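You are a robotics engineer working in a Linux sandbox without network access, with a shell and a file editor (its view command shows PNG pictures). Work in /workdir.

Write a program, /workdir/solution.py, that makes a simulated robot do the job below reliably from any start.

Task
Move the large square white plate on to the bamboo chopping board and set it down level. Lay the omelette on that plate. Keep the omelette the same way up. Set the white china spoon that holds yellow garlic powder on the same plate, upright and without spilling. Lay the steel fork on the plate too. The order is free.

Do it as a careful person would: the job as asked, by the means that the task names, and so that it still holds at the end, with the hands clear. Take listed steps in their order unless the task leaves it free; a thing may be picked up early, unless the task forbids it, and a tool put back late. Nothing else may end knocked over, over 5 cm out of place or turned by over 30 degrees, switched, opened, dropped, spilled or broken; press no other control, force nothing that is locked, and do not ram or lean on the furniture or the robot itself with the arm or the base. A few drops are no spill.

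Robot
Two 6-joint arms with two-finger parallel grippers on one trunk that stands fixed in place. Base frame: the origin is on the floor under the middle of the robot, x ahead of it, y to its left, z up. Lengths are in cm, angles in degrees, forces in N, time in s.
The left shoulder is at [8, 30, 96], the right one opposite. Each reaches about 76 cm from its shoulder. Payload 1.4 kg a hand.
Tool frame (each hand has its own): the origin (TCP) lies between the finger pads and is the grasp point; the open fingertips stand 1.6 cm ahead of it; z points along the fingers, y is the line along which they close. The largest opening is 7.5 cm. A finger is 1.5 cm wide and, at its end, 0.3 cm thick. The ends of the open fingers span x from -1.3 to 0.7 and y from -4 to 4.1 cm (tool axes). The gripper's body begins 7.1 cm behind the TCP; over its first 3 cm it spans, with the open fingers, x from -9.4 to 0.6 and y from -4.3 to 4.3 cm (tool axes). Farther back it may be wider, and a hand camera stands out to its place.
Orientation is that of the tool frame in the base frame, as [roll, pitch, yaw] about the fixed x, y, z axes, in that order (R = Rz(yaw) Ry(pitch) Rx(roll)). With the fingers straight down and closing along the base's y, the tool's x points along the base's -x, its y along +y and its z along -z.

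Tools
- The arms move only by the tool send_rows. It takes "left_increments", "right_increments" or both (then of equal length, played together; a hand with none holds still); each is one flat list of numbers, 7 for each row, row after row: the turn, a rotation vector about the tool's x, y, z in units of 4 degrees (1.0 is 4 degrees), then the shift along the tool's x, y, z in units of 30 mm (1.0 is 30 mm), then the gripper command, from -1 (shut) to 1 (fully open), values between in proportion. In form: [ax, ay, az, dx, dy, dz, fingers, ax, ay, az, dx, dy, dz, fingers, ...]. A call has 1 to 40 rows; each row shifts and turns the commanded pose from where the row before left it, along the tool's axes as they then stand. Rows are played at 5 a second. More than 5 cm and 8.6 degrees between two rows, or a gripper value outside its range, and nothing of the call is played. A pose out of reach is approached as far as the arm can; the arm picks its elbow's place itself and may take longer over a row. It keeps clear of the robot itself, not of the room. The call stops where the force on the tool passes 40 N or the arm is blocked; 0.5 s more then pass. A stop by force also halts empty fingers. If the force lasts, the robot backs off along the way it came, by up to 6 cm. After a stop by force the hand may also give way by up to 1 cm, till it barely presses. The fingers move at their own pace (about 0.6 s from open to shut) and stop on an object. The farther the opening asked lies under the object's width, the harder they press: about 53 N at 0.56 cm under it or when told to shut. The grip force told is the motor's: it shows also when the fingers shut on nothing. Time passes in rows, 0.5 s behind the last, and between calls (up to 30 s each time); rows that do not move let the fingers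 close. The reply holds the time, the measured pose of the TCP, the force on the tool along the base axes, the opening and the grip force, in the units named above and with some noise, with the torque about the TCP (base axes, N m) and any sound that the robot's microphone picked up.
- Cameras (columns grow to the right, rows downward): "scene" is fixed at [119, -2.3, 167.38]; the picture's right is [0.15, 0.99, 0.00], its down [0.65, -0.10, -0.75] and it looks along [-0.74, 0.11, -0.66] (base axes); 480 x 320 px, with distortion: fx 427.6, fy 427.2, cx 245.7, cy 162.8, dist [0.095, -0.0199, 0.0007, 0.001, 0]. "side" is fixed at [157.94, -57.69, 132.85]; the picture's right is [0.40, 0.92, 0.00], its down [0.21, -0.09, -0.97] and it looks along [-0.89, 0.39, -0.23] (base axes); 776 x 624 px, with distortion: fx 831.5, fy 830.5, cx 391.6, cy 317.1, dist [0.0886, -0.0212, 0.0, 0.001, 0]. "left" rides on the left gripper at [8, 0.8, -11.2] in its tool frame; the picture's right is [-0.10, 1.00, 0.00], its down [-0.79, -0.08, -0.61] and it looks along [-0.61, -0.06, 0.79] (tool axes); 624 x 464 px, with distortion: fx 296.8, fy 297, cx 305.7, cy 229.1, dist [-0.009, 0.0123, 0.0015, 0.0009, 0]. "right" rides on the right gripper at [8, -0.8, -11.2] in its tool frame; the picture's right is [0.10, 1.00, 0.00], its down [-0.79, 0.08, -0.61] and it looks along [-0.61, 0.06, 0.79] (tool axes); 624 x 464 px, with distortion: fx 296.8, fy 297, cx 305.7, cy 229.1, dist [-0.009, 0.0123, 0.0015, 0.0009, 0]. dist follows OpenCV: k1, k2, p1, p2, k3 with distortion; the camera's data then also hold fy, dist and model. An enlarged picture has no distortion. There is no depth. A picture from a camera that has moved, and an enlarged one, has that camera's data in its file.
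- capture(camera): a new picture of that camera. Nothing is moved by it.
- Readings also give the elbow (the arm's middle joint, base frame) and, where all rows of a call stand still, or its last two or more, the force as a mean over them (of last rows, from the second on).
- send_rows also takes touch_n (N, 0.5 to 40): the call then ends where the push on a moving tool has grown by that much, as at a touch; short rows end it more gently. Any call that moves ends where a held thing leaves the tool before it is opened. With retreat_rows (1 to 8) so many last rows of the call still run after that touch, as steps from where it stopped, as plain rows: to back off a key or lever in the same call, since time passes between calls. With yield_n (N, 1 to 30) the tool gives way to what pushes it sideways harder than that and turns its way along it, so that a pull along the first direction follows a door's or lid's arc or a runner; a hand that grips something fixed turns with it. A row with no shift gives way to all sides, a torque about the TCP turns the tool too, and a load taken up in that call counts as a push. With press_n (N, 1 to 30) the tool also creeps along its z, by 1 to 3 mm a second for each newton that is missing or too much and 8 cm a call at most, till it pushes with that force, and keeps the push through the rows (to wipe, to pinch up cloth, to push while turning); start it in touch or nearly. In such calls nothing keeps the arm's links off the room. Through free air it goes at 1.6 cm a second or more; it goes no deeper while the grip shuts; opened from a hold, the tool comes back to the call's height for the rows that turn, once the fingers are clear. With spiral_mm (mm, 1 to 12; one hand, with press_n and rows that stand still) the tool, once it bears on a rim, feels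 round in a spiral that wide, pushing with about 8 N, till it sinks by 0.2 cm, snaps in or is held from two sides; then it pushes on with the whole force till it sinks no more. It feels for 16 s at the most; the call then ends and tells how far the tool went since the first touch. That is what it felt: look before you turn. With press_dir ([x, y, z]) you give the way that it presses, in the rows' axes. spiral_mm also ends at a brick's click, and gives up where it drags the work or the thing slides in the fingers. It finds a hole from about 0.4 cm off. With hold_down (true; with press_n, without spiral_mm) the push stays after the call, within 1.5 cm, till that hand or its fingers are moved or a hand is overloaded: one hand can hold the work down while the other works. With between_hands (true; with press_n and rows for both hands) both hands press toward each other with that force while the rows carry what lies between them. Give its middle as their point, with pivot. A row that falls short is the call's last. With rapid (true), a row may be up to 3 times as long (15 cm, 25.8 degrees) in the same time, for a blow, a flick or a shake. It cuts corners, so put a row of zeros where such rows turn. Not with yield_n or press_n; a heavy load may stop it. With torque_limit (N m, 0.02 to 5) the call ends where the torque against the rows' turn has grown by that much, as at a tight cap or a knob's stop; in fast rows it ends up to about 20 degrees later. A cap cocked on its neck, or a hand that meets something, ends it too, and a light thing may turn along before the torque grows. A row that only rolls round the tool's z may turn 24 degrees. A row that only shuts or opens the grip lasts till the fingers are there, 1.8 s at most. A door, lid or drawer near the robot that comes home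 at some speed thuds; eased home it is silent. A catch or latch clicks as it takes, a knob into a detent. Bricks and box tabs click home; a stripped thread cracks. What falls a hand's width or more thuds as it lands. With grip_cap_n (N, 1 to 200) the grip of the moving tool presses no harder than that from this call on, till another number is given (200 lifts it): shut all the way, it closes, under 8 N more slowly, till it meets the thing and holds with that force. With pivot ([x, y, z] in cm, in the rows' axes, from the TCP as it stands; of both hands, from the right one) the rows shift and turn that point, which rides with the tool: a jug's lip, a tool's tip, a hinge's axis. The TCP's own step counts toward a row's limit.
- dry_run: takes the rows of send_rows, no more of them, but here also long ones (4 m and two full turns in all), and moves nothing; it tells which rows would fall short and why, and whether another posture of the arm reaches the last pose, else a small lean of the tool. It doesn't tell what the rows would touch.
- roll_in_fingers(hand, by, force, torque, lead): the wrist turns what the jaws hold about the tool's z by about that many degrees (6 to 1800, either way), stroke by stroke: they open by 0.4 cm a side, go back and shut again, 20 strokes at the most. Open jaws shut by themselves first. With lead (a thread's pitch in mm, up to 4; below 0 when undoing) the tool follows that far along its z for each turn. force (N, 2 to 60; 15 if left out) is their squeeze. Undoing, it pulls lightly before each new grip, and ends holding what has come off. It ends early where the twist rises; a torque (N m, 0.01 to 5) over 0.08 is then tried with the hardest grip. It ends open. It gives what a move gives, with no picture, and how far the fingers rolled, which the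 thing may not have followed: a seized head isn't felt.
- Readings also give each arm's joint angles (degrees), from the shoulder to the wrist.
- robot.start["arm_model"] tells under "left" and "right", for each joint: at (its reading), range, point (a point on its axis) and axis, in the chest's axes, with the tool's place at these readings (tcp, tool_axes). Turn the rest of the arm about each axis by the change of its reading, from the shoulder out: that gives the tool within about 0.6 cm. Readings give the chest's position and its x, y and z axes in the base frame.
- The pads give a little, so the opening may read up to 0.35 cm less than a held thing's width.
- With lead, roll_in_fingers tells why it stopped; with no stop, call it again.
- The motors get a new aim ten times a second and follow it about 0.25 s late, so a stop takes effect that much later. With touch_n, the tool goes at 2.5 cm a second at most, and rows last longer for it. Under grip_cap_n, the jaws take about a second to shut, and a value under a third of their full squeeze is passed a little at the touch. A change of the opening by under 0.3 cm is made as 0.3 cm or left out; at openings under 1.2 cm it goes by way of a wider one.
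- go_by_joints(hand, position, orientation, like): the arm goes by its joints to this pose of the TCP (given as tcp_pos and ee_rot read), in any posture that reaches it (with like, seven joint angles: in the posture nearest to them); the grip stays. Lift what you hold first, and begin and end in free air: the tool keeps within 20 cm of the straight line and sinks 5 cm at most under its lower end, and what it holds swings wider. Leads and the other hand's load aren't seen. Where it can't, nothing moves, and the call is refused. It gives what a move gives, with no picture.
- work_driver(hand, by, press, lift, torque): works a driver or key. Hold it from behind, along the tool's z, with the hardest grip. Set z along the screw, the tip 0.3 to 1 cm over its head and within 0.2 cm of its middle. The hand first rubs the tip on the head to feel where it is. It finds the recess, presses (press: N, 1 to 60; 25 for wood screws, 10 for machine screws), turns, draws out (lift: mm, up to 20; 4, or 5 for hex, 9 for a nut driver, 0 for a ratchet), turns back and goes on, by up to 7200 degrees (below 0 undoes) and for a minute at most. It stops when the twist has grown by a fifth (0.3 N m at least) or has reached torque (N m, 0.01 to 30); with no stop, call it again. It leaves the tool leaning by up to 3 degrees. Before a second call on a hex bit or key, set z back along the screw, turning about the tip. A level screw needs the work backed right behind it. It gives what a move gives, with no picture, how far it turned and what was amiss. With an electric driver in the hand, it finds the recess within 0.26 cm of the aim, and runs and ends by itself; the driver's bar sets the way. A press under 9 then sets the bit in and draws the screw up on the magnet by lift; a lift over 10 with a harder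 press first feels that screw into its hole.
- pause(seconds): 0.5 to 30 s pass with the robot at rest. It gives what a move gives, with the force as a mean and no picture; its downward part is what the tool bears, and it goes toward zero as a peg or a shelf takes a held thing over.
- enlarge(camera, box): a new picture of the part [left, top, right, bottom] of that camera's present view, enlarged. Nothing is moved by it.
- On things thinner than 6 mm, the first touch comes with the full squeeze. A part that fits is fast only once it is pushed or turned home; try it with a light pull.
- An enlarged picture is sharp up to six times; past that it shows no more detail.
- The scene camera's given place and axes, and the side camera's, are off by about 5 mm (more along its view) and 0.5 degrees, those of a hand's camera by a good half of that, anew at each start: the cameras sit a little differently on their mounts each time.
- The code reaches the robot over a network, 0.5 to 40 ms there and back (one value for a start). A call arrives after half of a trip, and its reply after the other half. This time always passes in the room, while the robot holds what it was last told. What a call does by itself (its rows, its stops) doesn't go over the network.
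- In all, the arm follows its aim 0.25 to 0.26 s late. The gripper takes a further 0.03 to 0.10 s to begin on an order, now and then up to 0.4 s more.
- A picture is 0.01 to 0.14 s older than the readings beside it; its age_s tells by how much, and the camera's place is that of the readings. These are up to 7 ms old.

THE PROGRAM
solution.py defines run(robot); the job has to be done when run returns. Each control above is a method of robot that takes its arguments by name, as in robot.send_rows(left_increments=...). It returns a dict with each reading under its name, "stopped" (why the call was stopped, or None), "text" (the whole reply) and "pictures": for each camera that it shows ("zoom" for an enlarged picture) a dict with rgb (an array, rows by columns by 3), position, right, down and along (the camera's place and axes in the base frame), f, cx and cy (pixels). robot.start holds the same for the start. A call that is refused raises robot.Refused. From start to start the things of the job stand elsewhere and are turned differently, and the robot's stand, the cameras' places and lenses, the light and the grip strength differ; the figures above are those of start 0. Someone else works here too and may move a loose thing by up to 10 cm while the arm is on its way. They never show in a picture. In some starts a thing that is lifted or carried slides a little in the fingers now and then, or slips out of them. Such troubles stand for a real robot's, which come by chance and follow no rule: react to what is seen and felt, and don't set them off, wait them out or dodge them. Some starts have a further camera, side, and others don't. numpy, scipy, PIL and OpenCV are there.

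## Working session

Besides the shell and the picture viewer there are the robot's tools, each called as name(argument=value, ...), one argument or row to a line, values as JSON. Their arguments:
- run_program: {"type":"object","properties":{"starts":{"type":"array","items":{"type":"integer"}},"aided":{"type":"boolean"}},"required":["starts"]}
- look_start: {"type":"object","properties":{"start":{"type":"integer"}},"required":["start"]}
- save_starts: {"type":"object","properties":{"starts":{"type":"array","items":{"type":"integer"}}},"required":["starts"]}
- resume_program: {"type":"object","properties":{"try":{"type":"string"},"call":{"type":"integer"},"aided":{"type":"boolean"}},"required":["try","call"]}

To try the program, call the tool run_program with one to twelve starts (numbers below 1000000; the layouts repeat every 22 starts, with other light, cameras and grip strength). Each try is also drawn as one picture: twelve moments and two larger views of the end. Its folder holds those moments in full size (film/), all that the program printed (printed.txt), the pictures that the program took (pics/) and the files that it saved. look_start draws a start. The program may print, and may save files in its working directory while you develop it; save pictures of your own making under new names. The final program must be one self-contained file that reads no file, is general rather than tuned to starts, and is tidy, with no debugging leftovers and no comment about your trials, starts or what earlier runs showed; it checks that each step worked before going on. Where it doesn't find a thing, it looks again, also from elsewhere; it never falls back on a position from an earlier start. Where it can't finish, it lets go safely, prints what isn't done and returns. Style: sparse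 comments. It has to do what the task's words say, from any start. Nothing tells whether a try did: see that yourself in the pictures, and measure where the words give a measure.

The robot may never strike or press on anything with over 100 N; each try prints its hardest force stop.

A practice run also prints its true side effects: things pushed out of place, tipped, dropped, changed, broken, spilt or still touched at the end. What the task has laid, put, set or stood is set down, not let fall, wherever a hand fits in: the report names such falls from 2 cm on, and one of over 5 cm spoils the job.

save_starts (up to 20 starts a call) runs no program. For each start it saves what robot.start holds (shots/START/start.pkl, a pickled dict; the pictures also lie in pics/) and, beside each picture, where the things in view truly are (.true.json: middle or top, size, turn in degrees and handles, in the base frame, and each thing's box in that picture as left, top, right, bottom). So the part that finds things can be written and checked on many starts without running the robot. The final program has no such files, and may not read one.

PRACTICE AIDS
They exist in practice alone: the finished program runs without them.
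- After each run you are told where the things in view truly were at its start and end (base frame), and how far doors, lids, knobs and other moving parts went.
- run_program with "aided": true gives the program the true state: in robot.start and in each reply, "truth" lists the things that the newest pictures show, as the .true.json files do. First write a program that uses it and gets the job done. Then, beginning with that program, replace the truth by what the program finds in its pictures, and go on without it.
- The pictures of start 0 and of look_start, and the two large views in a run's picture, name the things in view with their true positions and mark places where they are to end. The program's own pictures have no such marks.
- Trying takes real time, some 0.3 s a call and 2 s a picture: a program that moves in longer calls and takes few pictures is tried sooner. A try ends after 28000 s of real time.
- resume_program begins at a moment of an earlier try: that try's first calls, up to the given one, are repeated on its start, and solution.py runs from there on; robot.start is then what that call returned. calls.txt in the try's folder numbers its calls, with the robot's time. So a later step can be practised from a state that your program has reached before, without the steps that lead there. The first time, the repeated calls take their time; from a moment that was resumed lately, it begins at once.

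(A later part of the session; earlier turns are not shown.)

```bash
cd /workdir; mkdir -p dev viz; cat > dev/summ.py <<'E'
import json,pickle,glob,os
for s in range(40):
    t=json.load(open(f'shots/{s}/pics/000_scene.true.json'))['things']
    st=pickle.load(open(f'shots/{s}/start.pkl','rb'))
    print('==',s, 'L',st['left_tcp_pos'],'R',st['right_tcp_pos'],'chest',st['chest position'], list(st['pictures']), st['pictures']['scene']['position'],st['pictures']['scene']['rgb'].shape)
    for x in t:
        if 'button' in x['name']: continue
        print('    ',x['name'],x.get('centre',x.get('top')),x.get('size'),x.get('yaw'),x.get('foot_top_z',x.get('top_z')))
E
python3 dev/summ.py | head -230
```

```text
== 0 L [30.34, 30.25, 103.25] R [23.77, -46.06, 103.41] chest [0.02, 0.0, 95.98] ['scene', 'right', 'left', 'side'] [119.    -2.3  167.38] (320, 480, 3)
     square dinner plate [50.0, -12.0, 93.1] [24.8, 24.8, 2.6] -90.0 [91.8, 94.4]
     chopping board [50.7, 10.5, 91.7] [14.0, 12.0] 0.0 None
     omelette [46.5, 33.0, 91.0] None None 92.3
     china garlic spoon [57.9, 30.4, 91.4] [9.0, 4.1, 2.9] 100.0 [90.0, 92.9]
     fork [35.4, 42.6, 91.1] [19.5, 2.5, 2.2] 83.0 [90.0, 92.2]
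     bamboo chopping board [49.0, 13.0, 90.9] [29.8, 21.2, 1.8] 0.0 [90.0, 91.7]
     kitchen scale [48.0, -12.0, 90.9] [17.0, 22.0, 1.8] -90.0 [90.0, 91.8]
== 1 L [30.6, 30.02, 88.43] R [30.65, -29.97, 88.41] chest [-0.0, -0.03, 95.99] ['scene', 'right', 'left', 'side'] [ 68.91  70.98 153.83] (320, 480, 3)
     square dinner plate [55.0, -22.0, 93.1] [24.8, 24.8, 2.6] -90.0 [91.8, 94.4]
     chopping board [55.7, 0.5, 91.7] [14.0, 12.0] 0.0 None
     omelette [51.5, 23.0, 91.0] None None 92.3
     china garlic spoon [58.8, 29.0, 91.4] [9.0, 4.1, 2.9] 113.0 [90.0, 92.9]
     fork [41.5, 28.7, 91.1] [19.5, 2.5, 2.2] -78.0 [90.0, 92.2]
     kitchen scale [53.0, -22.0, 90.9] [17.0, 22.0, 1.8] -90.0 [90.0, 91.8]
     top right island drawer [62.7, -28.0, 77.9] None None None
     bamboo chopping board [54.0, 3.0, 90.9] [29.8, 21.2, 1.8] 0.0 [90.0, 91.7]
     island cupboard door [42.9, 29.9, 51.0] None None None
     second right island drawer [62.7, -28.0, 63.5] None None None
== 2 L [31.13, 29.9, 103.3] R [23.85, -46.52, 103.49] chest [-0.0, 0.01, 96.01] ['scene', 'right', 'left', 'side'] [113.    13.92 168.61] (320, 480, 3)
     square dinner plate [50.0, -12.0, 93.1] [24.8, 24.8, 2.6] -90.0 [91.8, 94.4]
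     chopping board [50.7, 10.5, 91.7] [14.0, 12.0] 0.0 None
     omelette [46.5, 33.0, 91.0] None None 92.3
     china garlic spoon [54.1, 41.5, 91.4] [9.0, 4.1, 2.9] 93.0 [90.0, 92.9]
     fork [38.3, 38.6, 91.1] [19.5, 2.5, 2.2] -132.0 [90.0, 92.2]
     bamboo chopping board [49.0, 13.0, 90.9] [29.8, 21.2, 1.8] 0.0 [90.0, 91.7]
     kitchen scale [48.0, -12.0, 90.9] [17.0, 22.0, 1.8] -90.0 [90.0, 91.8]
== 3 L [30.61, 30.06, 88.52] R [30.75, -30.01, 88.46] chest [-0.01, 0.01, 96.0] ['scene', 'right', 'left', 'side'] [126.76  13.86 154.65] (320, 480, 3)
     square dinner plate [55.0, -7.0, 93.1] [24.8, 24.8, 2.6] -90.0 [91.8, 94.4]
     chopping board [55.7, 15.5, 91.7] [14.0, 12.0] 0.0 None
     omelette [51.5, 38.0, 91.0] None None 92.3
     china garlic spoon [62.0, 39.9, 91.4] [9.0, 4.1, 2.9] -90.0 [90.0, 92.9]
     fork [43.0, 42.0, 91.1] [19.5, 2.5, 2.2] -90.0 [90.0, 92.2]
     bamboo chopping board [54.0, 18.0, 90.9] [29.8, 21.2, 1.8] 0.0 [90.0, 91.7]
     kitchen scale [53.0, -7.0, 90.9] [17.0, 22.0, 1.8] -90.0 [90.0, 91.8]
     top right island drawer [62.7, -13.0, 77.9] None None None
     island cupboard door [42.9, 44.9, 51.0] None None None
     second right island drawer [62.7, -13.0, 63.5] None None None
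== 4 L [30.59, 30.04, 88.61] R [30.47, -30.04, 88.49] chest [-0.01, 0.02, 95.98] ['scene', 'right', 'left', 'side'] [ 72.68 -63.24 155.73] (320, 480, 3)
     square dinner plate [55.0, -7.0, 93.1] [24.8, 24.8, 2.6] -90.0 [91.8, 94.4]
     chopping board [55.7, 15.5, 91.7] [14.0, 12.0] 0.0 None
     omelette [51.5, 38.0, 91.0] None None 92.3
     china garlic spoon [61.9, 47.1, 91.4] [9.0, 4.1, 2.9] 97.0 [90.0, 92.9]
     fork [46.0, 55.9, 91.1] [19.5, 2.5, 2.2] -74.0 [90.0, 92.2]
     bamboo chopping board [54.0, 18.0, 90.9] [29.8, 21.2, 1.8] 0.0 [90.0, 91.7]
     kitchen scale [53.0, -7.0, 90.9] [17.0, 22.0, 1.8] -90.0 [90.0, 91.8]
     top right island drawer [62.7, -13.0, 77.9] None None None
     island cupboard door [42.9, 44.9, 51.0] None None None
     second right island drawer [62.7, -13.0, 63.5] None None None
== 5 L [30.57, 30.12, 103.27] R [23.82, -46.14, 103.39] chest [-0.01, -0.01, 95.99] ['scene', 'right', 'left', 'side'] [118.12   4.02 167.41] (320, 480, 3)
     square dinner plate [50.0, -12.0, 93.1] [24.8, 24.8, 2.6] -90.0 [91.8, 94.4]
     chopping board [50.7, 10.5, 91.7] [14.0, 12.0] 0.0 None
     omelette [46.5, 33.0, 91.0] None None 92.3
     china garlic spoon [48.3, 41.4, 91.4] [9.0, 4.1, 2.9] 47.0 [90.0, 92.9]
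     fork [35.0, 41.0, 91.1] [19.5, 2.5, 2.2] -90.0 [90.0, 92.2]
     bamboo chopping board [49.0, 13.0, 90.9] [29.8, 21.2, 1.8] 0.0 [90.0, 91.7]
     kitchen scale [48.0, -12.0, 90.9] [17.0, 22.0, 1.8] -90.0 [90.0, 91.8]
== 6 L [30.67, 29.97, 103.32] R [23.81, -46.14, 103.44] chest [-0.01, 0.01, 96.0] ['scene', 'right', 'left', 'side'] [ 80.79  75.04 163.49] (320, 480, 3)
     square dinner plate [50.0, -12.0, 93.1] [24.8, 24.8, 2.6] -90.0 [91.8, 94.4]
     chopping board [50.7, 10.5, 91.7] [14.0, 12.0] 0.0 None
     omelette [46.5, 33.0, 91.0] None None 92.3
     china garlic spoon [55.1, 38.8, 91.4] [9.0, 4.1, 2.9] -90.0 [90.0, 92.9]
     fork [43.9, 44.9, 91.1] [19.5, 2.5, 2.2] 70.0 [90.0, 92.2]
     bamboo chopping board [49.0, 13.0, 90.9] [29.8, 21.2, 1.8] 0.0 [90.0, 91.7]
     kitchen scale [48.0, -12.0, 90.9] [17.0, 22.0, 1.8] -90.0 [90.0, 91.8]
== 7 L [30.65, 30.04, 103.26] R [23.82, -46.13, 103.45] chest [-0.0, -0.0, 96.0] ['scene', 'right', 'left', 'side'] [124.65   6.74 150.91] (320, 480, 3)
     square dinner plate [50.0, -12.0, 93.1] [24.8, 24.8, 2.6] -90.0 [91.8, 94.4]
     chopping board [50.7, 10.5, 91.7] [14.0, 12.0] 0.0 None
     omelette [46.5, 33.0, 91.0] None None 92.3
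     china garlic spoon [52.1, 29.6, 91.4] [9.0, 4.1, 2.9] -136.0 [90.0, 92.9]
     fork [41.3, 41.4, 91.1] [19.5, 2.5, 2.2] 177.0 [90.0, 92.2]
     bamboo chopping board [49.0, 13.0, 90.9] [29.8, 21.2, 1.8] 0.0 [90.0, 91.7]
     kitchen scale [48.0, -12.0, 90.9] [17.0, 22.0, 1.8] -90.0 [90.0, 91.8]
== 8 L [30.6, 29.9, 103.3] R [23.68, -46.4, 103.48] chest [0.01, -0.0, 96.0] ['scene', 'right', 'left', 'side'] [ 69.64  64.16 173.07] (320, 480, 3)
     square dinner plate [50.0, -12.0, 93.1] [24.8, 24.8, 2.6] -90.0 [91.8, 94.4]
     chopping board [50.7, 10.5, 91.7] [14.0, 12.0] 0.0 None
     omelette [46.5, 33.0, 91.0] None None 92.3
     china garlic spoon [55.4, 36.6, 91.4] [9.0, 4.1, 2.9] -45.0 [90.0, 92.9]
     fork [36.4, 38.3, 91.1] [19.5, 2.5, 2.2] -98.0 [90.0, 92.2]
     bamboo chopping board [49.0, 13.0, 90.9] [29.8, 21.2, 1.8] 0.0 [90.0, 91.7]
     kitchen scale [48.0, -12.0, 90.9] [17.0, 22.0, 1.8] -90.0 [90.0, 91.8]
== 9 L [30.57, 29.98, 103.28] R [23.82, -46.18, 103.41] chest [-0.0, -0.02, 95.99] ['scene', 'right', 'left', 'side'] [103.28   2.28 185.68] (320, 480, 3)
     square dinner plate [50.0, -12.0, 93.1] [24.8, 24.8, 2.6] -90.0 [91.8, 94.4]
     chopping board [50.7, 10.5, 91.7] [14.0, 12.0] 0.0 None
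     omelette [46.5, 33.0, 91.0] None None 92.3
     china garlic spoon [56.4, 43.0, 91.4] [9.0, 4.1, 2.9] 178.0 [90.0, 92.9]
     fork [42.7, 47.6, 91.1] [19.5, 2.5, 2.2] -74.0 [90.0, 92.2]
     bamboo chopping board [49.0, 13.0, 90.9] [29.8, 21.2, 1.8] 0.0 [90.0, 91.7]
     kitchen scale [48.0, -12.0, 90.9] [17.0, 22.0, 1.8] -90.0 [90.0, 91.8]
== 10 L [30.51, 30.18, 103.25] R [23.76, -46.14, 103.43] chest [0.01, 0.0, 95.99] ['scene', 'right', 'left', 'side'] [ 95.04 -64.44 154.51] (320, 480, 3)
     square dinner plate [50.0, -12.0, 93.1] [24.8, 24.8, 2.6] -90.0 [91.8, 94.4]
     chopping board [50.7, 10.5, 91.7] [14.0, 12.0] 0.0 None
     omelette [46.5, 33.0, 91.0] None None 92.3
     china garlic spoon [55.0, 39.7, 91.4] [9.0, 4.1, 2.9] 38.0 [90.0, 92.9]
     fork [37.5, 43.9, 91.1] [19.5, 2.5, 2.2] 83.0 [90.0, 92.2]
     bamboo chopping board [49.0, 13.0, 90.9] [29.8, 21.2, 1.8] 0.0 [90.0, 91.7]
     kitchen scale [48.0, -12.0, 90.9] [17.0, 22.0, 1.8] -90.0 [90.0, 91.8]
== 11 L [30.59, 30.01, 103.32] R [23.77, -46.24, 103.46] chest [0.01, 0.01, 95.98] ['scene', 'right', 'left', 'side'] [ 83.07  69.96 165.94] (320, 480, 3)
     square dinner plate [50.0, -12.0, 93.1] [24.8, 24.8, 2.6] -90.0 [91.8, 94.4]
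     chopping board [50.7, 10.5, 91.7] [14.0, 12.0] 0.0 None
     omelette [46.5, 33.0, 91.0] None None 92.3
     china garlic spoon [54.3, 29.4, 91.4] [9.0, 4.1, 2.9] -143.0 [90.0, 92.9]
     fork [39.8, 44.7, 91.1] [19.5, 2.5, 2.2] 51.0 [90.0, 92.2]
     bamboo chopping board [49.0, 13.0, 90.9] [29.8, 21.2, 1.8] 0.0 [90.0, 91.7]
     kitchen scale [48.0, -12.0, 90.9] [17.0, 22.0, 1.8] -90.0 [90.0, 91.8]
== 12 L [30.67, 29.81, 103.35] R [23.76, -46.08, 103.43] chest [-0.0, 0.02, 95.99] ['scene', 'right', 'left', 'side'] [  5.39 -54.57 173.86] (320, 480, 3)
     square dinner plate [50.0, -22.0, 93.1] [24.8, 24.8, 2.6] -90.0 [91.8, 94.4]
     chopping board [50.7, 0.5, 91.7] [14.0, 12.0] 0.0 None
     omelette [46.5, 23.0, 91.0] None None 92.3
     china garlic spoon [56.9, 20.2, 91.4] [9.0, 4.1, 2.9] -170.0 [90.0, 92.9]
     fork [43.2, 34.4, 91.1] [19.5, 2.5, 2.2] 64.0 [90.0, 92.2]
     bamboo chopping board [49.0, 3.0, 90.9] [29.8, 21.2, 1.8] 0.0 [90.0, 91.7]
     kitchen scale [48.0, -22.0, 90.9] [17.0, 22.0, 1.8] -90.0 [90.0, 91.8]
== 13 L [30.55, 29.9, 103.31] R [23.87, -46.17, 103.47] chest [-0.01, 0.01, 95.99] ['scene', 'right', 'left', 'side'] [113.14  49.   152.69] (320, 480, 3)
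     square dinner plate [50.0, -12.0, 93.1] [24.8, 24.8, 2.6] -90.0 [91.8, 94.4]
     chopping board [50.7, 10.5, 91.7] [14.0, 12.0] 0.0 None
     omelette [46.5, 33.0, 91.0] None None 92.3
     china garlic spoon [50.6, 43.3, 91.4] [9.0, 4.1, 2.9] -153.0 [90.0, 92.9]
     fork [37.2, 40.0, 91.1] [19.5, 2.5, 2.2] -97.0 [90.0, 92.2]
     bamboo chopping board [49.0, 13.0, 90.9] [29.8, 21.2, 1.8] 0.0 [90.0, 91.7]
     kitchen scale [48.0, -12.0, 90.9] [17.0, 22.0, 1.8] -90.0 [90.0, 91.8]
== 14 L [30.52, 30.06, 103.32] R [23.76, -46.16, 103.44] chest [0.0, -0.01, 95.99] ['scene', 'right', 'left', 'side'] [111.29 -47.69 151.67] (320, 480, 3)
     square dinner plate [50.0, -12.0, 93.1] [24.8, 24.8, 2.6] -90.0 [91.8, 94.4]
     chopping board [50.7, 10.5, 91.7] [14.0, 12.0] 0.0 None
     omelette [46.5, 33.0, 91.0] None None 92.3
     china garlic spoon [54.7, 43.5, 91.4] [9.0, 4.1, 2.9] -128.0 [90.0, 92.9]
     fork [39.5, 36.7, 91.1] [19.5, 2.5, 2.2] 61.0 [90.0, 92.2]
     bamboo chopping board [49.0, 13.0, 90.9] [29.8, 21.2, 1.8] 0.0 [90.0, 91.7]
     kitchen scale [48.0, -12.0, 90.9] [17.0, 22.0, 1.8] -90.0 [90.0, 91.8]
== 15 L [30.87, 30.05, 103.29] R [23.69, -46.26, 103.41] chest [-0.01, -0.0, 96.03] ['scene', 'right', 'left', 'side'] [ 65.38 -77.54 157.45] (320, 480, 3)
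     square dinner plate [50.0, -12.0, 93.1] [24.8, 24.8, 2.6] -90.0 [91.8, 94.4]
     chopping board [50.7, 10.5, 91.7] [14.0, 12.0] 0.0 None
     omelette [46.5, 33.0, 91.0] None None 92.3
     china garlic spoon [56.9, 41.3, 91.4] [9.0, 4.1, 2.9] 45.0 [90.0, 92.9]
     fork [41.1, 46.8, 91.1] [19.5, 2.5, 2.2] 69.0 [90.0, 92.2]
     bamboo chopping board [49.0, 13.0, 90.9] [29.8, 21.2, 1.8] 0.0 [90.0, 91.7]
     kitchen scale [48.0, -12.0, 90.9] [17.0, 22.0, 1.8] -90.0 [90.0, 91.8]
== 16 L [30.56, 30.22, 103.3] R [23.52, -46.11, 103.39] chest [-0.0, -0.01, 95.99] ['scene', 'right', 'left', 'side'] [ 59.73  90.82 156.99] (320, 480, 3)
     square dinner plate [50.0, -12.0, 93.1] [24.8, 24.8, 2.6] -90.0 [91.8, 94.4]
     chopping board [50.7, 10.5, 91.7] [14.0, 12.0] 0.0 None
     omelette [46.5, 33.0, 91.0] None None 92.3
     china garlic spoon [57.2, 42.0, 91.4] [9.0, 4.1, 2.9] -117.0 [90.0, 92.9]
     fork [43.0, 48.3, 91.1] [19.5, 2.5, 2.2] -107.0 [90.0, 92.2]
     bamboo chopping board [49.0, 13.0, 90.9] [29.8, 21.2, 1.8] 0.0 [90.0, 91.7]
     kitchen scale [48.0, -12.0, 90.9] [17.0, 22.0, 1.8] -90.0 [90.0, 91.8]
== 17 L [30.56, 30.05, 88.48] R [30.64, -30.03, 88.45] chest [0.01, -0.01, 96.0] ['scene', 'right', 'left', 'side'] [122.51  43.42 159.75] (320, 480, 3)
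     square dinner plate [55.0, -7.0, 93.1] [24.8, 24.8, 2.6] -90.0 [91.8, 94.4]
     chopping board [55.7, 15.5, 91.7] [14.0, 12.0] 0.0 None
     omelette [51.5, 38.0, 91.0] None None 92.3
     china garlic spoon [56.2, 46.8, 91.4] [9.0, 4.1, 2.9] -156.0 [90.0, 92.9]
     fork [42.8, 50.3, 91.1] [19.5, 2.5, 2.2] -95.0 [90.0, 92.2]
     bamboo chopping board [54.0, 18.0, 90.9] [29.8, 21.2, 1.8] 0.0 [90.0, 91.7]
     kitchen scale [53.0, -7.0, 90.9] [17.0, 22.0, 1.8] -90.0 [90.0, 91.8]
     top right island drawer [62.7, -13.0, 77.9] None None None
     island cupboard door [42.9, 44.9, 51.0] None None None
     second right island drawer [62.7, -13.0, 63.5] None None None
== 18 L [30.64, 29.91, 103.2] R [23.72, -46.41, 103.48] chest [0.02, 0.01, 96.01] ['scene', 'right', 'left', 'side'] [157.17  19.12 176.18] (320, 480, 3)
     square dinner plate [50.0, -12.0, 93.1] [24.8, 24.8, 2.6] -90.0 [91.8, 94.4]
     chopping board [50.7, 10.5, 91.7] [14.0, 12.0] 0.0 None
     omelette [46.5, 33.0, 91.0] None None 92.3
     china garlic spoon [58.0, 32.1, 91.4] [9.0, 4.1, 2.9] -93.0 [90.0, 92.9]
     fork [37.9, 46.8, 91.1] [19.5, 2.5, 2.2] -90.0 [90.0, 92.2]
     bamboo chopping board [49.0, 13.0, 90.9] [29.8, 21.2, 1.8] 0.0 [90.0, 91.7]
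     kitchen scale [48.0, -12.0, 90.9] [17.0, 22.0, 1.8] -90.0 [90.0, 91.8]
== 19 L [30.61, 30.18, 103.34] R [23.77, -46.15, 103.43] chest [-0.02, -0.02, 96.01] ['scene', 'right', 'left', 'side'] [117.29 -17.55 158.88] (320, 480, 3)
     square dinner plate [50.0, -12.0, 93.1] [24.8, 24.8, 2.6] -90.0 [91.8, 94.4]
     chopping board [50.7, 10.5, 91.7] [14.0, 12.0] 0.0 None
     omelette [46.5, 33.0, 91.0] None None 92.3
     china garlic spoon [54.8, 28.7, 91.4] [9.0, 4.1, 2.9] 168.0 [90.0, 92.9]
     fork [43.4, 39.2, 91.1] [19.5, 2.5, 2.2] -180.0 [90.0, 92.2]
     bamboo chopping board [49.0, 13.0, 90.9] [29.8, 21.2, 1.8] 0.0 [90.0, 91.7]
     kitchen scale [48.0, -12.0, 90.9] [17.0, 22.0, 1.8] -90.0 [90.0, 91.8]
== 20 L [30.58, 29.99, 103.31] R [23.58, -45.9, 103.39] chest [0.0, 0.02, 96.02] ['scene', 'right', 'left', 'side'] [108.31 -91.92 172.07] (320, 480, 3)
     square dinner plate [50.0, -12.0, 93.1] [24.8, 24.8, 2.6] -90.0 [91.8, 94.4]
     chopping board [50.7, 10.5, 91.7] [14.0, 12.0] 0.0 None
     omelette [46.5, 33.0, 91.0] None None 92.3
     china garlic spoon [56.3, 32.0, 91.4] [9.0, 4.1, 2.9] -147.0 [90.0, 92.9]
     fork [44.8, 45.5, 91.1] [19.5, 2.5, 2.2] 12.0 [90.0, 92.2]
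     bamboo chopping board [49.0, 13.0, 90.9] [29.8, 21.2, 1.8] 0.0 [90.0, 91.7]
     kitchen scale [48.0, -12.0, 90.9] [17.0, 22.0, 1.8] -90.0 [90.0, 91.8]
== 21 L [30.54, 30.04, 103.33] R [23.69, -46.07, 103.38] chest [-0.01, 0.01, 96.01] ['scene', 'right', 'left', 'side'] [  4.06 -57.61 170.24] (320, 480, 3)
     square dinner plate [50.0, -17.0, 93.1] [24.8, 24.8, 2.6] -90.0 [91.8, 94.4]
     chopping board [50.7, 5.5, 91.7] [14.0, 12.0] 0.0 None
     omelette [46.5, 28.0, 91.0] None None 92.3
     china garlic spoon [57.0, 29.9, 91.4] [9.0, 4.1, 2.9] -90.0 [90.0, 92.9]
     fork [38.0, 32.0, 91.1] [19.5, 2.5, 2.2] -90.0 [90.0, 92.2]
     bamboo chopping board [49.0, 8.0, 90.9] [29.8, 21.2, 1.8] 0.0 [90.0, 91.7]
     kitchen scale [48.0, -17.0, 90.9] [17.0, 22.0, 1.8] -90.0 [90.0, 91.8]
== 22 L [30.34, 30.12, 103.26] R [23.78, -46.08, 103.43] chest [-0.01, 0.01, 95.98] ['scene', 'right', 'left', 'side'] [ 62.51 -77.27 158.41] (320, 480, 3)
     square dinner plate [50.0, -12.0, 93.1] [24.8, 24.8, 2.6] -90.0 [91.8, 94.4]
     chopping board [50.7, 10.5, 91.7] [14.0, 12.0] 0.0 None
     omelette [46.5, 33.0, 91.0] None None 92.3
     china garlic spoon [57.9, 30.4, 91.4] [9.0, 4.1, 2.9] 100.0 [90.0, 92.9]
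     fork [35.4, 42.6, 91.1] [19.5, 2.5, 2.2] 83.0 [90.0, 92.2]
     bamboo chopping board [49.0, 13.0, 90.9] [29.8, 21.2, 1.8] 0.0 [90.0, 91.7]
     kitchen scale [48.0, -12.0, 90.9] [17.0, 22.0, 1.8] -90.0 [90.0, 91.8]
== 23 L [30.62, 30.14, 88.43] R [30.63, -30.02, 88.43] chest [0.0, 0.0, 95.98] ['scene', 'right', 'left', 'side'] [117.87  -8.7  156.43] (320, 480, 3)
     square dinner plate [55.0, -22.0, 93.1] [24.8, 24.8, 2.6] -90.0 [91.8, 94.4]
     chopping board [55.7, 0.5, 91.7] [14.0, 12.0] 0.0 None
     omelette [51.5, 23.0, 91.0] None None 92.3
     china garlic spoon [58.8, 29.0, 91.4] [9.0, 4.1, 2.9] 113.0 [90.0, 92.9]
     fork [41.5, 28.7, 91.1] [19.5, 2.5, 2.2] -78.0 [90.0, 92.2]
     kitchen scale [53.0, -22.0, 90.9] [17.0, 22.0, 1.8] -90.0 [90.0, 91.8]
     top right island drawer [62.7, -28.0, 77.9] None None None
     bamboo chopping board [54.0, 3.0, 90.9] [29.8, 21.2, 1.8] 0.0 [90.0, 91.7]
     island cupboard door [42.9, 29.9, 51.0] None None None
     second right island drawer [62.7, -28.0, 63.5] None None None
== 24 L [31.09, 30.06, 103.22] R [24.0, -46.31, 103.46] chest [0.0, 0.0, 96.01] ['scene', 'right', 'left', 'side'] [ 90.11  66.04 155.83] (320, 480, 3)
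     square dinner plate [50.0, -12.0, 93.1] [24.8, 24.8, 2.6] -90.0 [91.8, 94.4]
     chopping board [50.7, 10.5, 91.7] [14.0, 12.0] 0.0 None
     omelette [46.5, 33.0, 91.0] None None 92.3
     china garlic spoon [54.1, 41.5, 91.4] [9.0, 4.1, 2.9] 93.0 [90.0, 92.9]
     fork [38.3, 38.6, 91.1] [19.5, 2.5, 2.2] -132.0 [90.0, 92.2]
     bamboo chopping board [49.0, 13.0, 90.9] [29.8, 21.2, 1.8] 0.0 [90.0, 91.7]
     kitchen scale [48.0, -12.0, 90.9] [17.0, 22.0, 1.8] -90.0 [90.0, 91.8]
== 25 L [30.59, 30.04, 88.49] R [30.71, -30.24, 88.45] chest [0.01, -0.02, 95.99] ['scene', 'right', 'left', 'side'] [112.51   8.57 172.1 ] (320, 480, 3)
     square dinner plate [55.0, -7.0, 93.1] [24.8, 24.8, 2.6] -90.0 [91.8, 94.4]
     chopping board [55.7, 15.5, 91.7] [14.0, 12.0] 0.0 None
     omelette [51.5, 38.0, 91.0] None None 92.3
     china garlic spoon [62.0, 39.9, 91.4] [9.0, 4.1, 2.9] -90.0 [90.0, 92.9]
     fork [43.0, 42.0, 91.1] [19.5, 2.5, 2.2] -90.0 [90.0, 92.2]
     bamboo chopping board [54.0, 18.0, 90.9] [29.8, 21.2, 1.8] 0.0 [90.0, 91.7]
     kitchen scale [53.0, -7.0, 90.9] [17.0, 22.0, 1.8] -90.0 [90.0, 91.8]
     top right island drawer [62.7, -13.0, 77.9] None None None
     island cupboard door [42.9, 44.9, 51.0] None None None
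     second right island drawer [62.7, -13.0, 63.5] None None None
== 26 L [30.58, 30.25, 88.54] R [30.78, -30.02, 88.37] chest [0.01, 0.0, 96.0] ['scene', 'right', 'left', 'side'] [ -5.11  54.31 178.45] (320, 480, 3)
     square dinner plate [55.0, -7.0, 93.1] [24.8, 24.8, 2.6] -90.0 [91.8, 94.4]
     chopping board [55.7, 15.5, 91.7] [14.0, 12.0] 0.0 None
     omelette [51.5, 38.0, 91.0] None None 92.3Exception ignored on flushing sys.stdout:
BrokenPipeError: [Errno 32] Broken pipe
```

```bash
cd /workdir; cat > dev/mont.py <<'E'
import pickle,sys,numpy as np,cv2
from PIL import Image
def mont(ims,cols,name,scale=1):
    h=max(i.shape[0] for i in ims); w=max(i.shape[1] for i in ims)
    rows=(len(ims)+cols-1)//cols
    o=np.zeros((rows*h,cols*w,3),np.uint8)
    for k,i in enumerate(ims):
        o[k//cols*h:k//cols*h+i.shape[0],k%cols*w:k%cols*w+i.shape[1]]=i
    if scale!=1: o=cv2.resize(o,None,fx=scale,fy=scale,interpolation=cv2.INTER_AREA if scale<1 else cv2.INTER_CUBIC)
    Image.fromarray(o).save(name)
if __name__=='__main__':
    for g,r in enumerate([range(0,12),range(12,24)]):
        ims=[]
        for s in r:
            im=pickle.load(open(f'shots/{s}/start.pkl','rb'))['pictures']['scene']['rgb'].copy()
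            cv2.putText(im,str(s),(5,20),0,0.7,(255,0,0),2)
            ims.append(im)
        mont(ims,3,f'viz/scenes{g}.png')
E
python3 dev/mont.py
```

```text
(no output)
```

View /workdir/viz/scenes0.png

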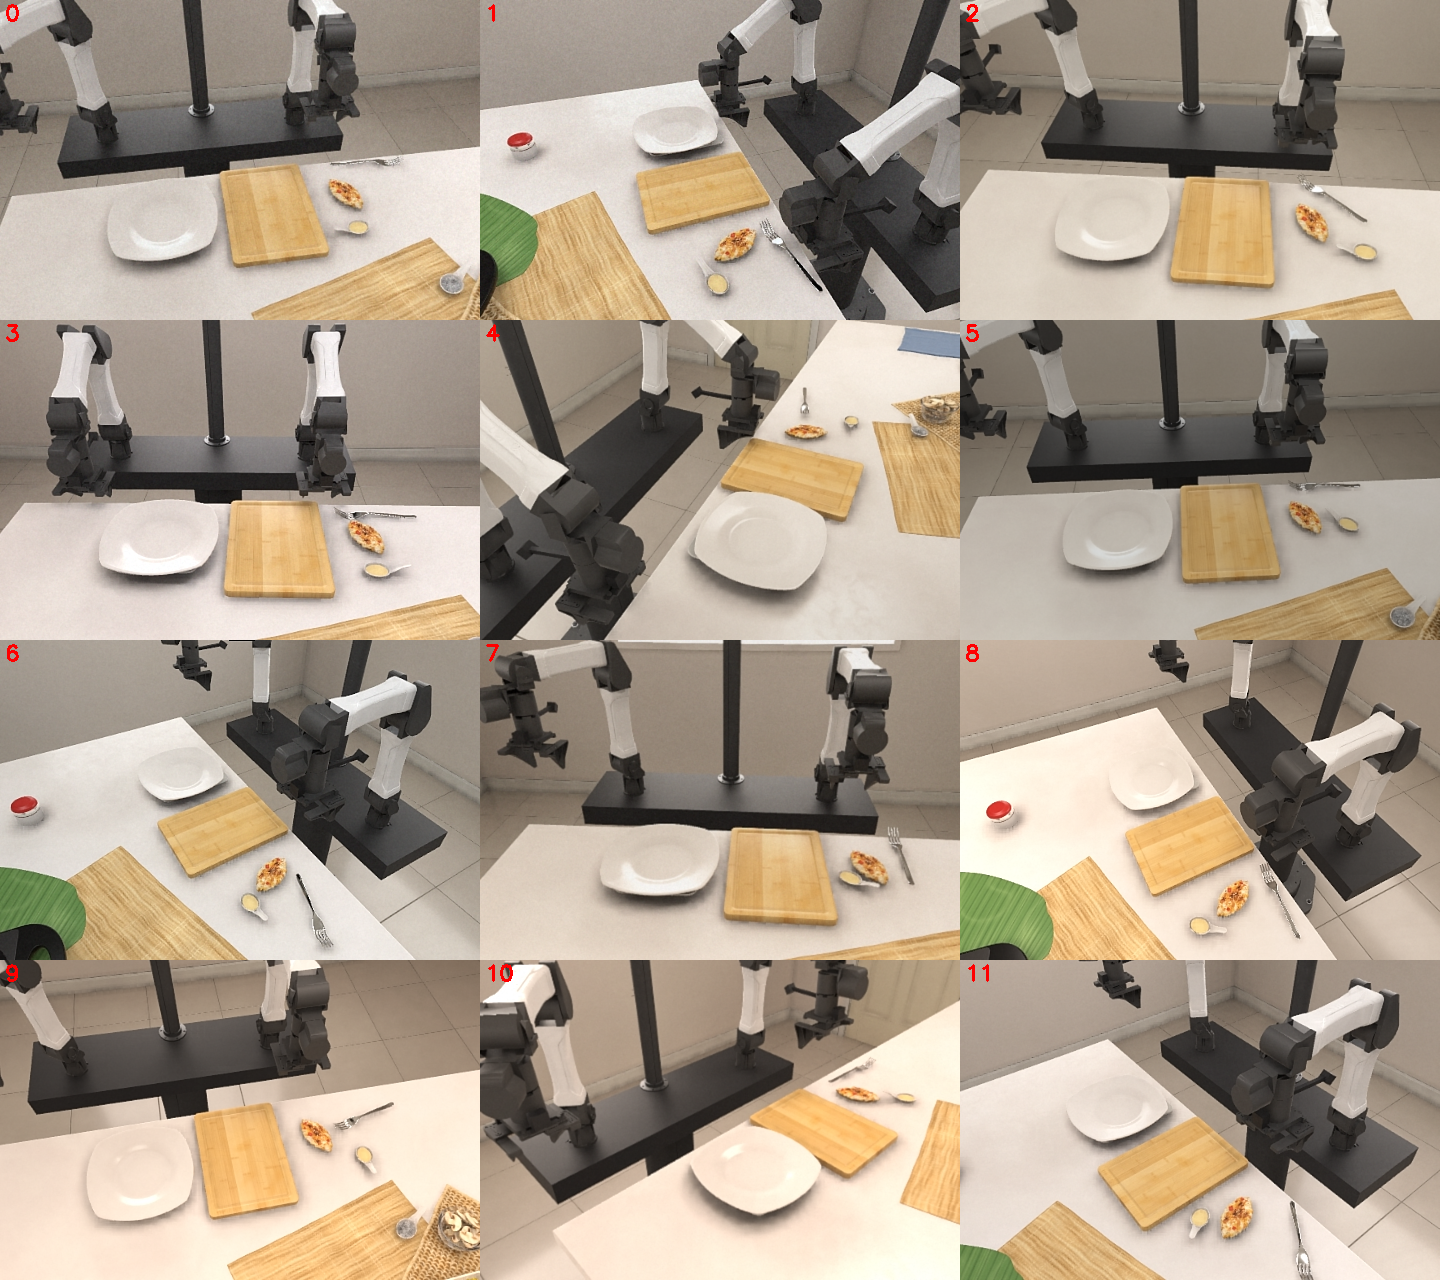

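View /workdir/viz/scenes1.png

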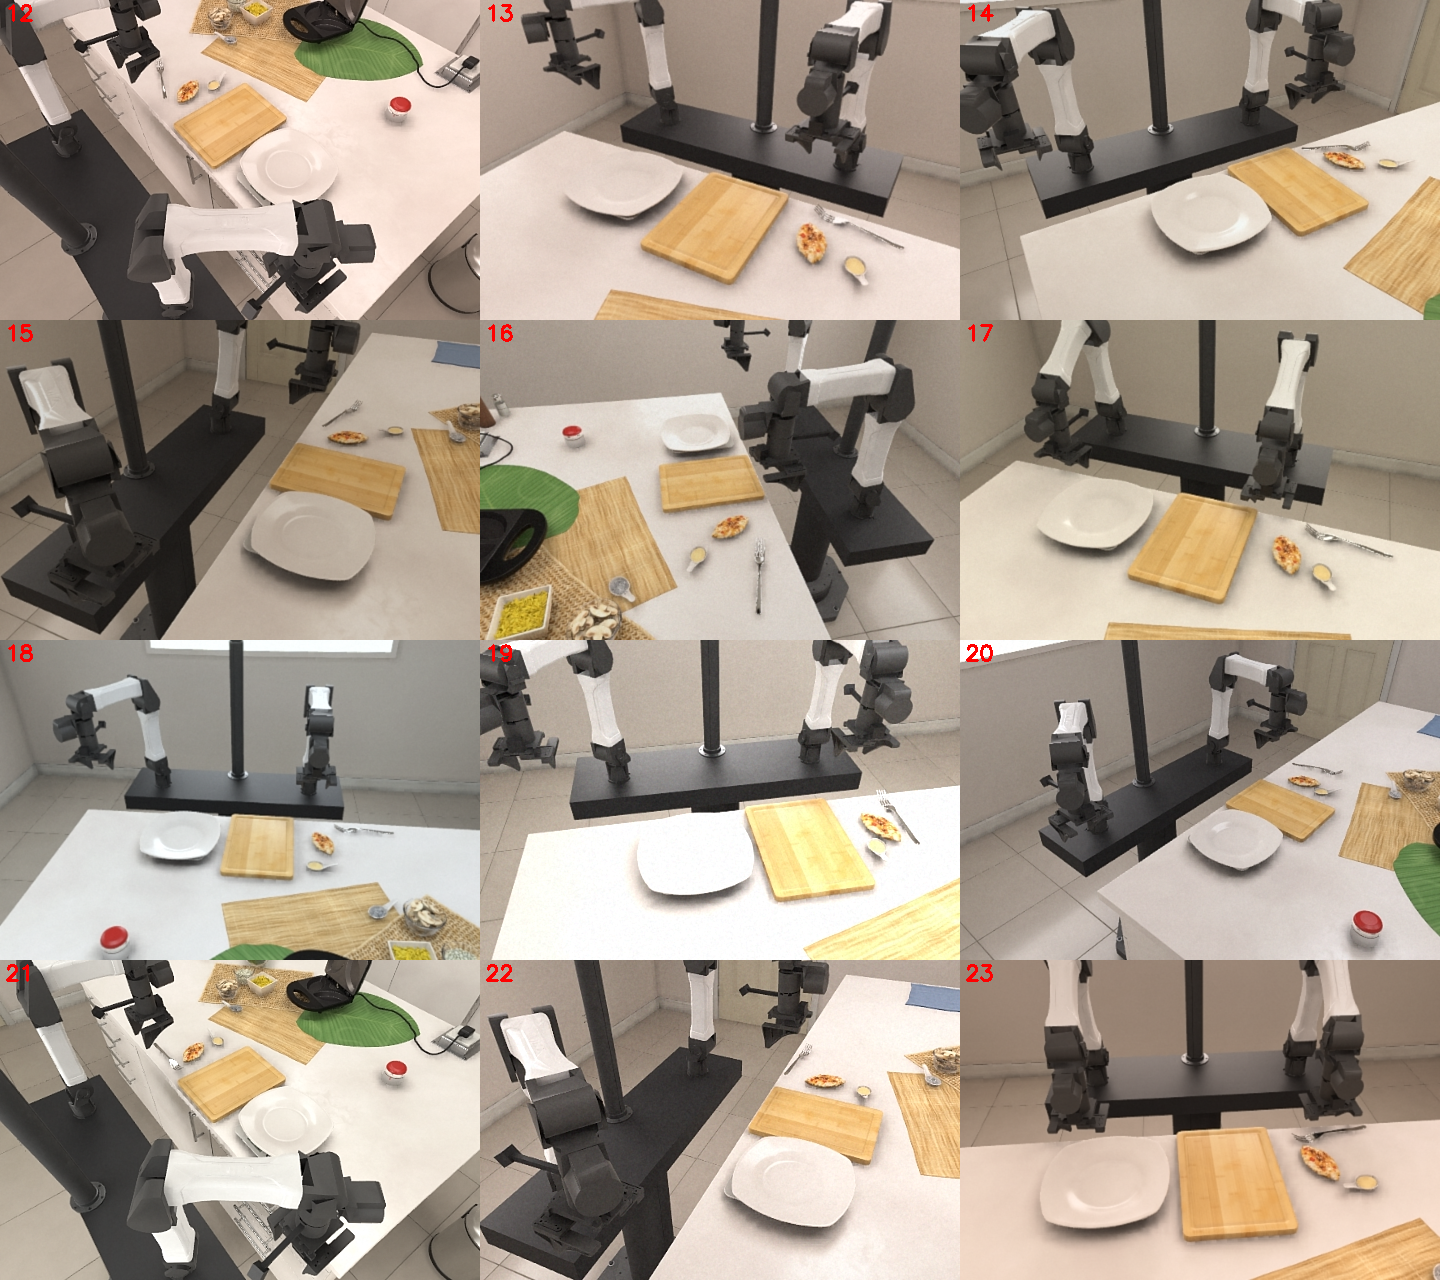

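```bash
cd /workdir; cat > solution.py <<'E'
import numpy as np, pickle, os, time, sys
def show(r):
    print({k:v for k,v in r.items() if k not in('pictures','text','arm_model','truth')}, list(r.get('pictures',{})))
def run(robot):
    print(os.getcwd(), sys.version, [a for a in dir(robot) if not a.startswith('_')])
    t=time.time()
    for cam,box in (('scene',[320,150,410,245]),('side',[570,330,700,420]),('side',[285,340,485,460]),('scene',[100,165,235,275])):
        r=robot.enlarge(camera=cam,box=box)
        print({k:(v.shape if hasattr(v,'shape') and k=='rgb' else v) for k,v in r['pictures']['zoom'].items()}, time.time()-t)
    show(r); print(r['text'])
    r=robot.send_rows(left_increments=[0,0,0,0,0,-1,1]*3)
    show(r); print(r['text'], time.time()-t)
    for i in range(3):
        r=robot.send_rows(left_increments=[0,0,0,0,0,0,1]*2)
        print(r['time'],r['left_tcp_pos'],r['left_ee_rot'],r['left_wrist_force'],list(r.get('pictures',{})), time.time()-t)
    r=robot.dry_run(left_increments=[0,0,0,-1,0,0,1]*12)
    print(r)
    r=robot.go_by_joints(hand='left',position=[45,35,108],orientation=[180,0,180])
    show(r); print(r['text'], time.time()-t)
    r=robot.capture(camera='left'); show(r); print(time.time()-t)
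    r=robot.pause(seconds=0.5); show(r); print(time.time()-t)
E
```

```text
(no output)
```

run_program(
  starts=[0],
  aided=true,
)

```text
start 0: the program crashed; ended at 4 s after 10 calls; force stops 0; side effects: none; picture: runs/003_start0/film.png
truly, at the start (base frame, cm): square dinner plate middle [50.0, -12.0, 93.1], turned -90.0 degrees; chopping board top [50.7, 10.5, 91.7], turned 0.0 degrees; omelette middle [46.5, 33.0, 91.0]; china garlic spoon middle [57.9, 30.4, 91.4], turned 100.0 degrees; fork middle [35.4, 42.6, 91.1], turned 83.0 degrees; bamboo chopping board middle [49.0, 13.0, 90.9], turned 0.0 degrees; kitchen scale tare button middle [39.4, -17.5, 91.9], slid to -0.0 (shut 0.0, open 0.2); kitchen scale middle [48.0, -12.0, 90.9], turned -90.0 degrees
truly, at the end (base frame, cm): square dinner plate middle [50.0, -12.0, 93.1], turned -90.0 degrees; chopping board top [50.7, 10.5, 91.7], turned 0.0 degrees; omelette middle [46.5, 33.0, 91.0]; china garlic spoon middle [57.9, 30.4, 91.4], turned 100.0 degrees; fork middle [35.4, 42.6, 91.1], turned 83.0 degrees; bamboo chopping board middle [49.0, 13.0, 90.9], turned 0.0 degrees; kitchen scale tare button middle [39.4, -17.5, 91.9], slid to -0.0 (shut 0.0, open 0.2); kitchen scale middle [48.0, -12.0, 90.9], turned -90.0 degrees
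truly, parts that move: kitchen scale tare button slides from 0 (shut) to 2 (open) mm: -0 at the start, -0 to -0 on the way, -0 at the end
.9 [30.34, 30.26, 103.25] [179.6, -0.7, 180.0] [-0.5, 1.0, -1.1] [] 4.95030403137207
2.8 [30.34, 30.26, 103.25] [179.6, -0.7, 180.0] [-0.6, -0.5, 0.4] [] 5.918942213058472
3.8 [30.34, 30.26, 103.25] [179.6, -0.7, 180.0] [-0.8, 0.4, -0.1] [] 6.797667026519775
{'stopped': None, 'text': 'left hand would fall short: row 1, 2, 3, 4, 5, 6, 7, 8, 9, 10, 11, 12 (row 1: joint 4 at its end (1 is at the shoulder); short by 2.0 cm and 0.0 degrees; no clear posture reaches the last pose from here)', 'left hand would fall short': 'row 1, 2, 3, 4, 5, 6, 7, 8, 9, 10, 11, 12 (row 1: joint 4 at its end (1 is at the shoulder); short by 2.0 cm and 0.0 degrees; no clear posture reaches the last pose from here)', 'truth': [{'name': 'square dinner plate', 'centre': [50.0, -12.0, 93.1], 'size': [24.8, 24.8, 2.6], 'yaw': -90.0, 'tilt': 0, 'foot_top_z': [91.8, 94.4]}, {'name': 'chopping board', 'top': [50.7, 10.5, 91.7], 'size': [14.0, 12.0], 'yaw': 0.0}, {'name': 'omelette', 'centre': [46.5, 33.0, 91.0], 'corners': [[51.4, 35.0, 91.4], [46.5, 36.1, 90.9], [41.6, 30.9, 90.4], [46.7, 29.9, 91.0]], 'top_z': 92.3}, {'name': 'china garlic spoon', 'centre': [57.9, 30.4, 91.4], 'size': [9.0, 4.1, 2.9], 'yaw': 100.0, 'tilt': 0, 'foot_top_z': [90.0, 92.9]}, {'name': 'fork', 'centre': [35.4, 42.6, 91.1], 'size': [19.5, 2.5, 2.2], 'yaw': 83.0, 'tilt': 0, 'foot_top_z': [90.0, 92.2], 'handles': [[35.1, 39.9, 90.7]]}, {'name': 'bamboo chopping board', 'centre': [49.0, 13.0, 90.9], 'size': [29.8, 21.2, 1.8], 'yaw': 0.0, 'tilt': 0, 'foot_top_z': [90.0, 91.7]}, {'name': 'kitchen scale tare button', 'centre': [39.4, -17.5, 91.9], 'handles': [[39.4, -17.5, 92.1]], 'moves': 'slides',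 'axis': [0.0, 0.0, -1.0], 'now': -0.0, 'shut_open': [0.0, 0.2]}, {'name': 'kitchen scale', 'centre': [48.0, -12.0, 90.9], 'size': [17.0, 22.0, 1.8], 'yaw': -90.0, 'tilt': 0, 'foot_top_z': [90.0, 91.8]}], 'pictures': {}}
Traceback (most recent call last):
  File "solution.py", line 18, in run
    r=robot.go_by_joints(hand='left',position=[45,35,108],orientation=[180,0,180])
Refused: it found no way there; nothing moved
```

```bash
cd /workdir; ls -R runs | head -40; cut -c1-900 runs/003_start0/printed.txt | head -70; cat runs/003_start0/calls.txt
```

```text
runs:
003_start0

runs/003_start0:
calls.txt
film
film.png
pics
printed.txt
solution.py

runs/003_start0/film:
00_0s.png
01_0s.png
02_0s.png
03_0s.png
04_0s.png
05_0s.png
06_4s.png
07_4s.png
08_4s.png
09_4s.png
10_4s.png
11_4s.png

runs/003_start0/pics:
000_left.json
000_left.png
000_right.json
000_right.png
000_scene.json
000_scene.png
000_side.json
000_side.png
001_zoom.json
001_zoom.png
002_zoom.json
002_zoom.png
003_zoom.json
003_zoom.png
/workdir/runs/003_start0 3.13.15 (main, Aug  5 2026, 12:25:43) [GCC 15.3.0] ['Refused', 'start']
{'position': array([119.  ,  -2.3 , 167.38]), 'right': array([0.1494, 0.9888, 0.    ]), 'down': array([ 0.6544, -0.0988, -0.7497]), 'along': array([-0.7413,  0.112 , -0.6618]), 'f': 1447.6, 'cx': -159.1, 'cy': 43.2, 'age_s': 0.03, 'rgb': (320, 480, 3)} 0.8466293811798096
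{'position': array([157.94, -57.69, 132.85]), 'right': array([0.3959, 0.9183, 0.    ]), 'down': array([ 0.2073, -0.0894, -0.9742]), 'along': array([-0.8946,  0.3857, -0.2257]), 'f': 5073.3, 'cx': -1082.3, 'cy': -37.4, 'age_s': 0.043, 'rgb': (628, 776, 3)} 2.0140602588653564
{'position': array([157.94, -57.69, 132.85]), 'right': array([0.3959, 0.9183, 0.    ]), 'down': array([ 0.2073, -0.0894, -0.9742]), 'along': array([-0.8946,  0.3857, -0.2257]), 'f': 3231.3, 'cx': 413.6, 'cy': -7.6, 'age_s': 0.026, 'rgb': (628, 776, 3)} 3.0933802127838135
{'position': array([119.  ,  -2.3 , 167.38]), 'right': array([0.1494, 0.9888, 0.    ]), 'down': array([ 0.6544, -0.0988, -0.7497]), 'along': array([-0.7413,  0.112 , -0.6618]), 'f': 1251.5, 'cx': 466.7, 'cy': -6.5, 'age_s': 0.047, 'rgb': (320, 480, 3)} 3.574648857116699
{'stopped': None, '2.93 times; it has an f, cx and cy of its own': ''} ['zoom']
2.93 times; it has an f, cx and cy of its own
{'stopped': None, 'time': 0.9, 'left_tcp_pos': [30.34, 30.26, 103.25], 'left_ee_rot': [179.6, -0.7, 180.0], 'left_wrist_force': [0.6, -0.3, -1.1], 'left_ft_torque': [-0.02, 0.02, -0.03], 'left_opening': 7.5, 'left_grasp_force': 0.0, 'left_joint angles': [-0.3, 5.0, 0.0, 87.5, 88.2, 90.4, -0.3], 'left_elbow': [10.3, 29.99, 122.3], 'left hand out of reach, approached as far as the arm can': 'row 1 (row 1: joint 4 at its end (1 is at the shoulder); short by 3.1 cm and 0.0 degrees)', 'right_tcp_pos': [23.78, -46.06, 103.41], 'right_ee_rot': [179.9, 0.3, 179.8], 'right_wrist_force': [-0.7, 0.9, -0.7], 'right_ft_torque': [-0.01, 0.01, 0.0], 'right_opening': 7.5, 'right_grasp_force': 0.1, 'right_joint angles': [-36.1, 1.3, 0.0, 90.8, 87.7, 89.7, -36.0], 'right_elbow': [8.11, -31.5, 122.4], "left joints allow a turn about the tool's z of": [90.0, -90.0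], 'chest position': [0.02, 0.0, 95.98], 'ch
time: 0.9
left_tcp_pos: [30.34, 30.26, 103.25]
left_ee_rot: [179.6, -0.7, 180.0]
left_wrist_force: [0.6, -0.3, -1.1]
left_ft_torque: [-0.02, 0.02, -0.03]
left_opening: 7.5
left_grasp_force: 0.0
left_joint angles: [-0.3, 5.0, 0.0, 87.5, 88.2, 90.4, -0.3]
left_elbow: [10.3, 29.99, 122.3]
left hand out of reach, approached as far as the arm can: row 1 (row 1: joint 4 at its end (1 is at the shoulder); short by 3.1 cm and 0.0 degrees)
right_tcp_pos: [23.78, -46.06, 103.41]
right_ee_rot: [179.9, 0.3, 179.8]
right_wrist_force: [-0.7, 0.9, -0.7]
right_ft_torque: [-0.01, 0.01, 0.0]
right_opening: 7.5
right_grasp_force: 0.1
right_joint angles: [-36.1, 1.3, 0.0, 90.8, 87.7, 89.7, -36.0]
right_elbow: [8.11, -31.5, 122.4]
left joints allow a turn about the tool's z of: [90.0, -90.0]
chest position: [0.02, 0.0, 95.98]
chest axes: [[1.0, 0.0, 0.0], [0.0, 1.0, 0.0], [0.0, 0.0, 1.0]] 4.261348485946655
1.9 [30.34, 30.26, 103.25] [179.6, -0.7, 180.0] [-0.5, 1.0, -1.1] [] 4.95030403137207
2.8 [30.34, 30.26, 103.25] [179.6, -0.7, 180.0] [-0.6, -0.5, 0.4] [] 5.918942213058472
3.8 [30.34, 30.26, 103.25] [179.6, -0.7, 180.0] [-0.8, 0.4, -0.1] [] 6.797667026519775
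{'stopped': None, 'text': 'left hand would fall short: row 1, 2, 3, 4, 5, 6, 7, 8, 9, 10, 11, 12 (row 1: joint 4 at its end (1 is at the shoulder); short by 2.0 cm and 0.0 degrees; no clear posture reaches the last pose from here)', 'left hand would fall short': 'row 1, 2, 3, 4, 5, 6, 7, 8, 9, 10, 11, 12 (row 1: joint 4 at its end (1 is at the shoulder); short by 2.0 cm and 0.0 degrees; no clear posture reaches the last pose from here)', 'truth': [{'name': 'square dinner plate', 'centre': [50.0, -12.0, 93.1], 'size': [24.8, 24.8, 2.6], 'yaw': -90.0, 'tilt': 0, 'foot_top_z': [91.8, 94.4]}, {'name': 'chopping board', 'top': [50.7, 10.5, 91.7], 'size': [14.0, 12.0], 'yaw': 0.0}, {'name': 'omelette', 'centre': [46.5, 33.0, 91.0], 'corners': [[51.4, 35.0, 91.4], [46.5, 36.1, 90.9], [41.6, 30.9, 90.4], [46.7, 29.9, 91.0]], 'top_z': 92.3}, {'name': 'china garlic spoon', 'centre': [57.9, 30.4, 9
Traceback (most recent call last):
  File "solution.py", line 18, in run
    r=robot.go_by_joints(hand='left',position=[45,35,108],orientation=[180,0,180])
Refused: it found no way there; nothing moved
1 0.1 s enlarge
2 0.1 s enlarge
3 0.1 s enlarge
4 0.2 s enlarge
5 0.9 s send_rows
6 1.9 s send_rows
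7 2.8 s send_rows
8 3.8 s send_rows
9 3.8 s dry_run
```

```bash
cd /workdir; python3 -c "
import sys; sys.path.insert(0,'dev')
from mont import mont
import numpy as np, cv2
from PIL import Image
ims=[np.array(Image.open(f'runs/003_start0/pics/00{i}_zoom.png').convert('RGB')) for i in (1,2,3,4)]
ims=[cv2.resize(i,(776,int(776*i.shape[0]/i.shape[1])),interpolation=cv2.INTER_CUBIC) for i in ims]
mont(ims,2,'viz/a.png')"
```

```text
(no output)
```

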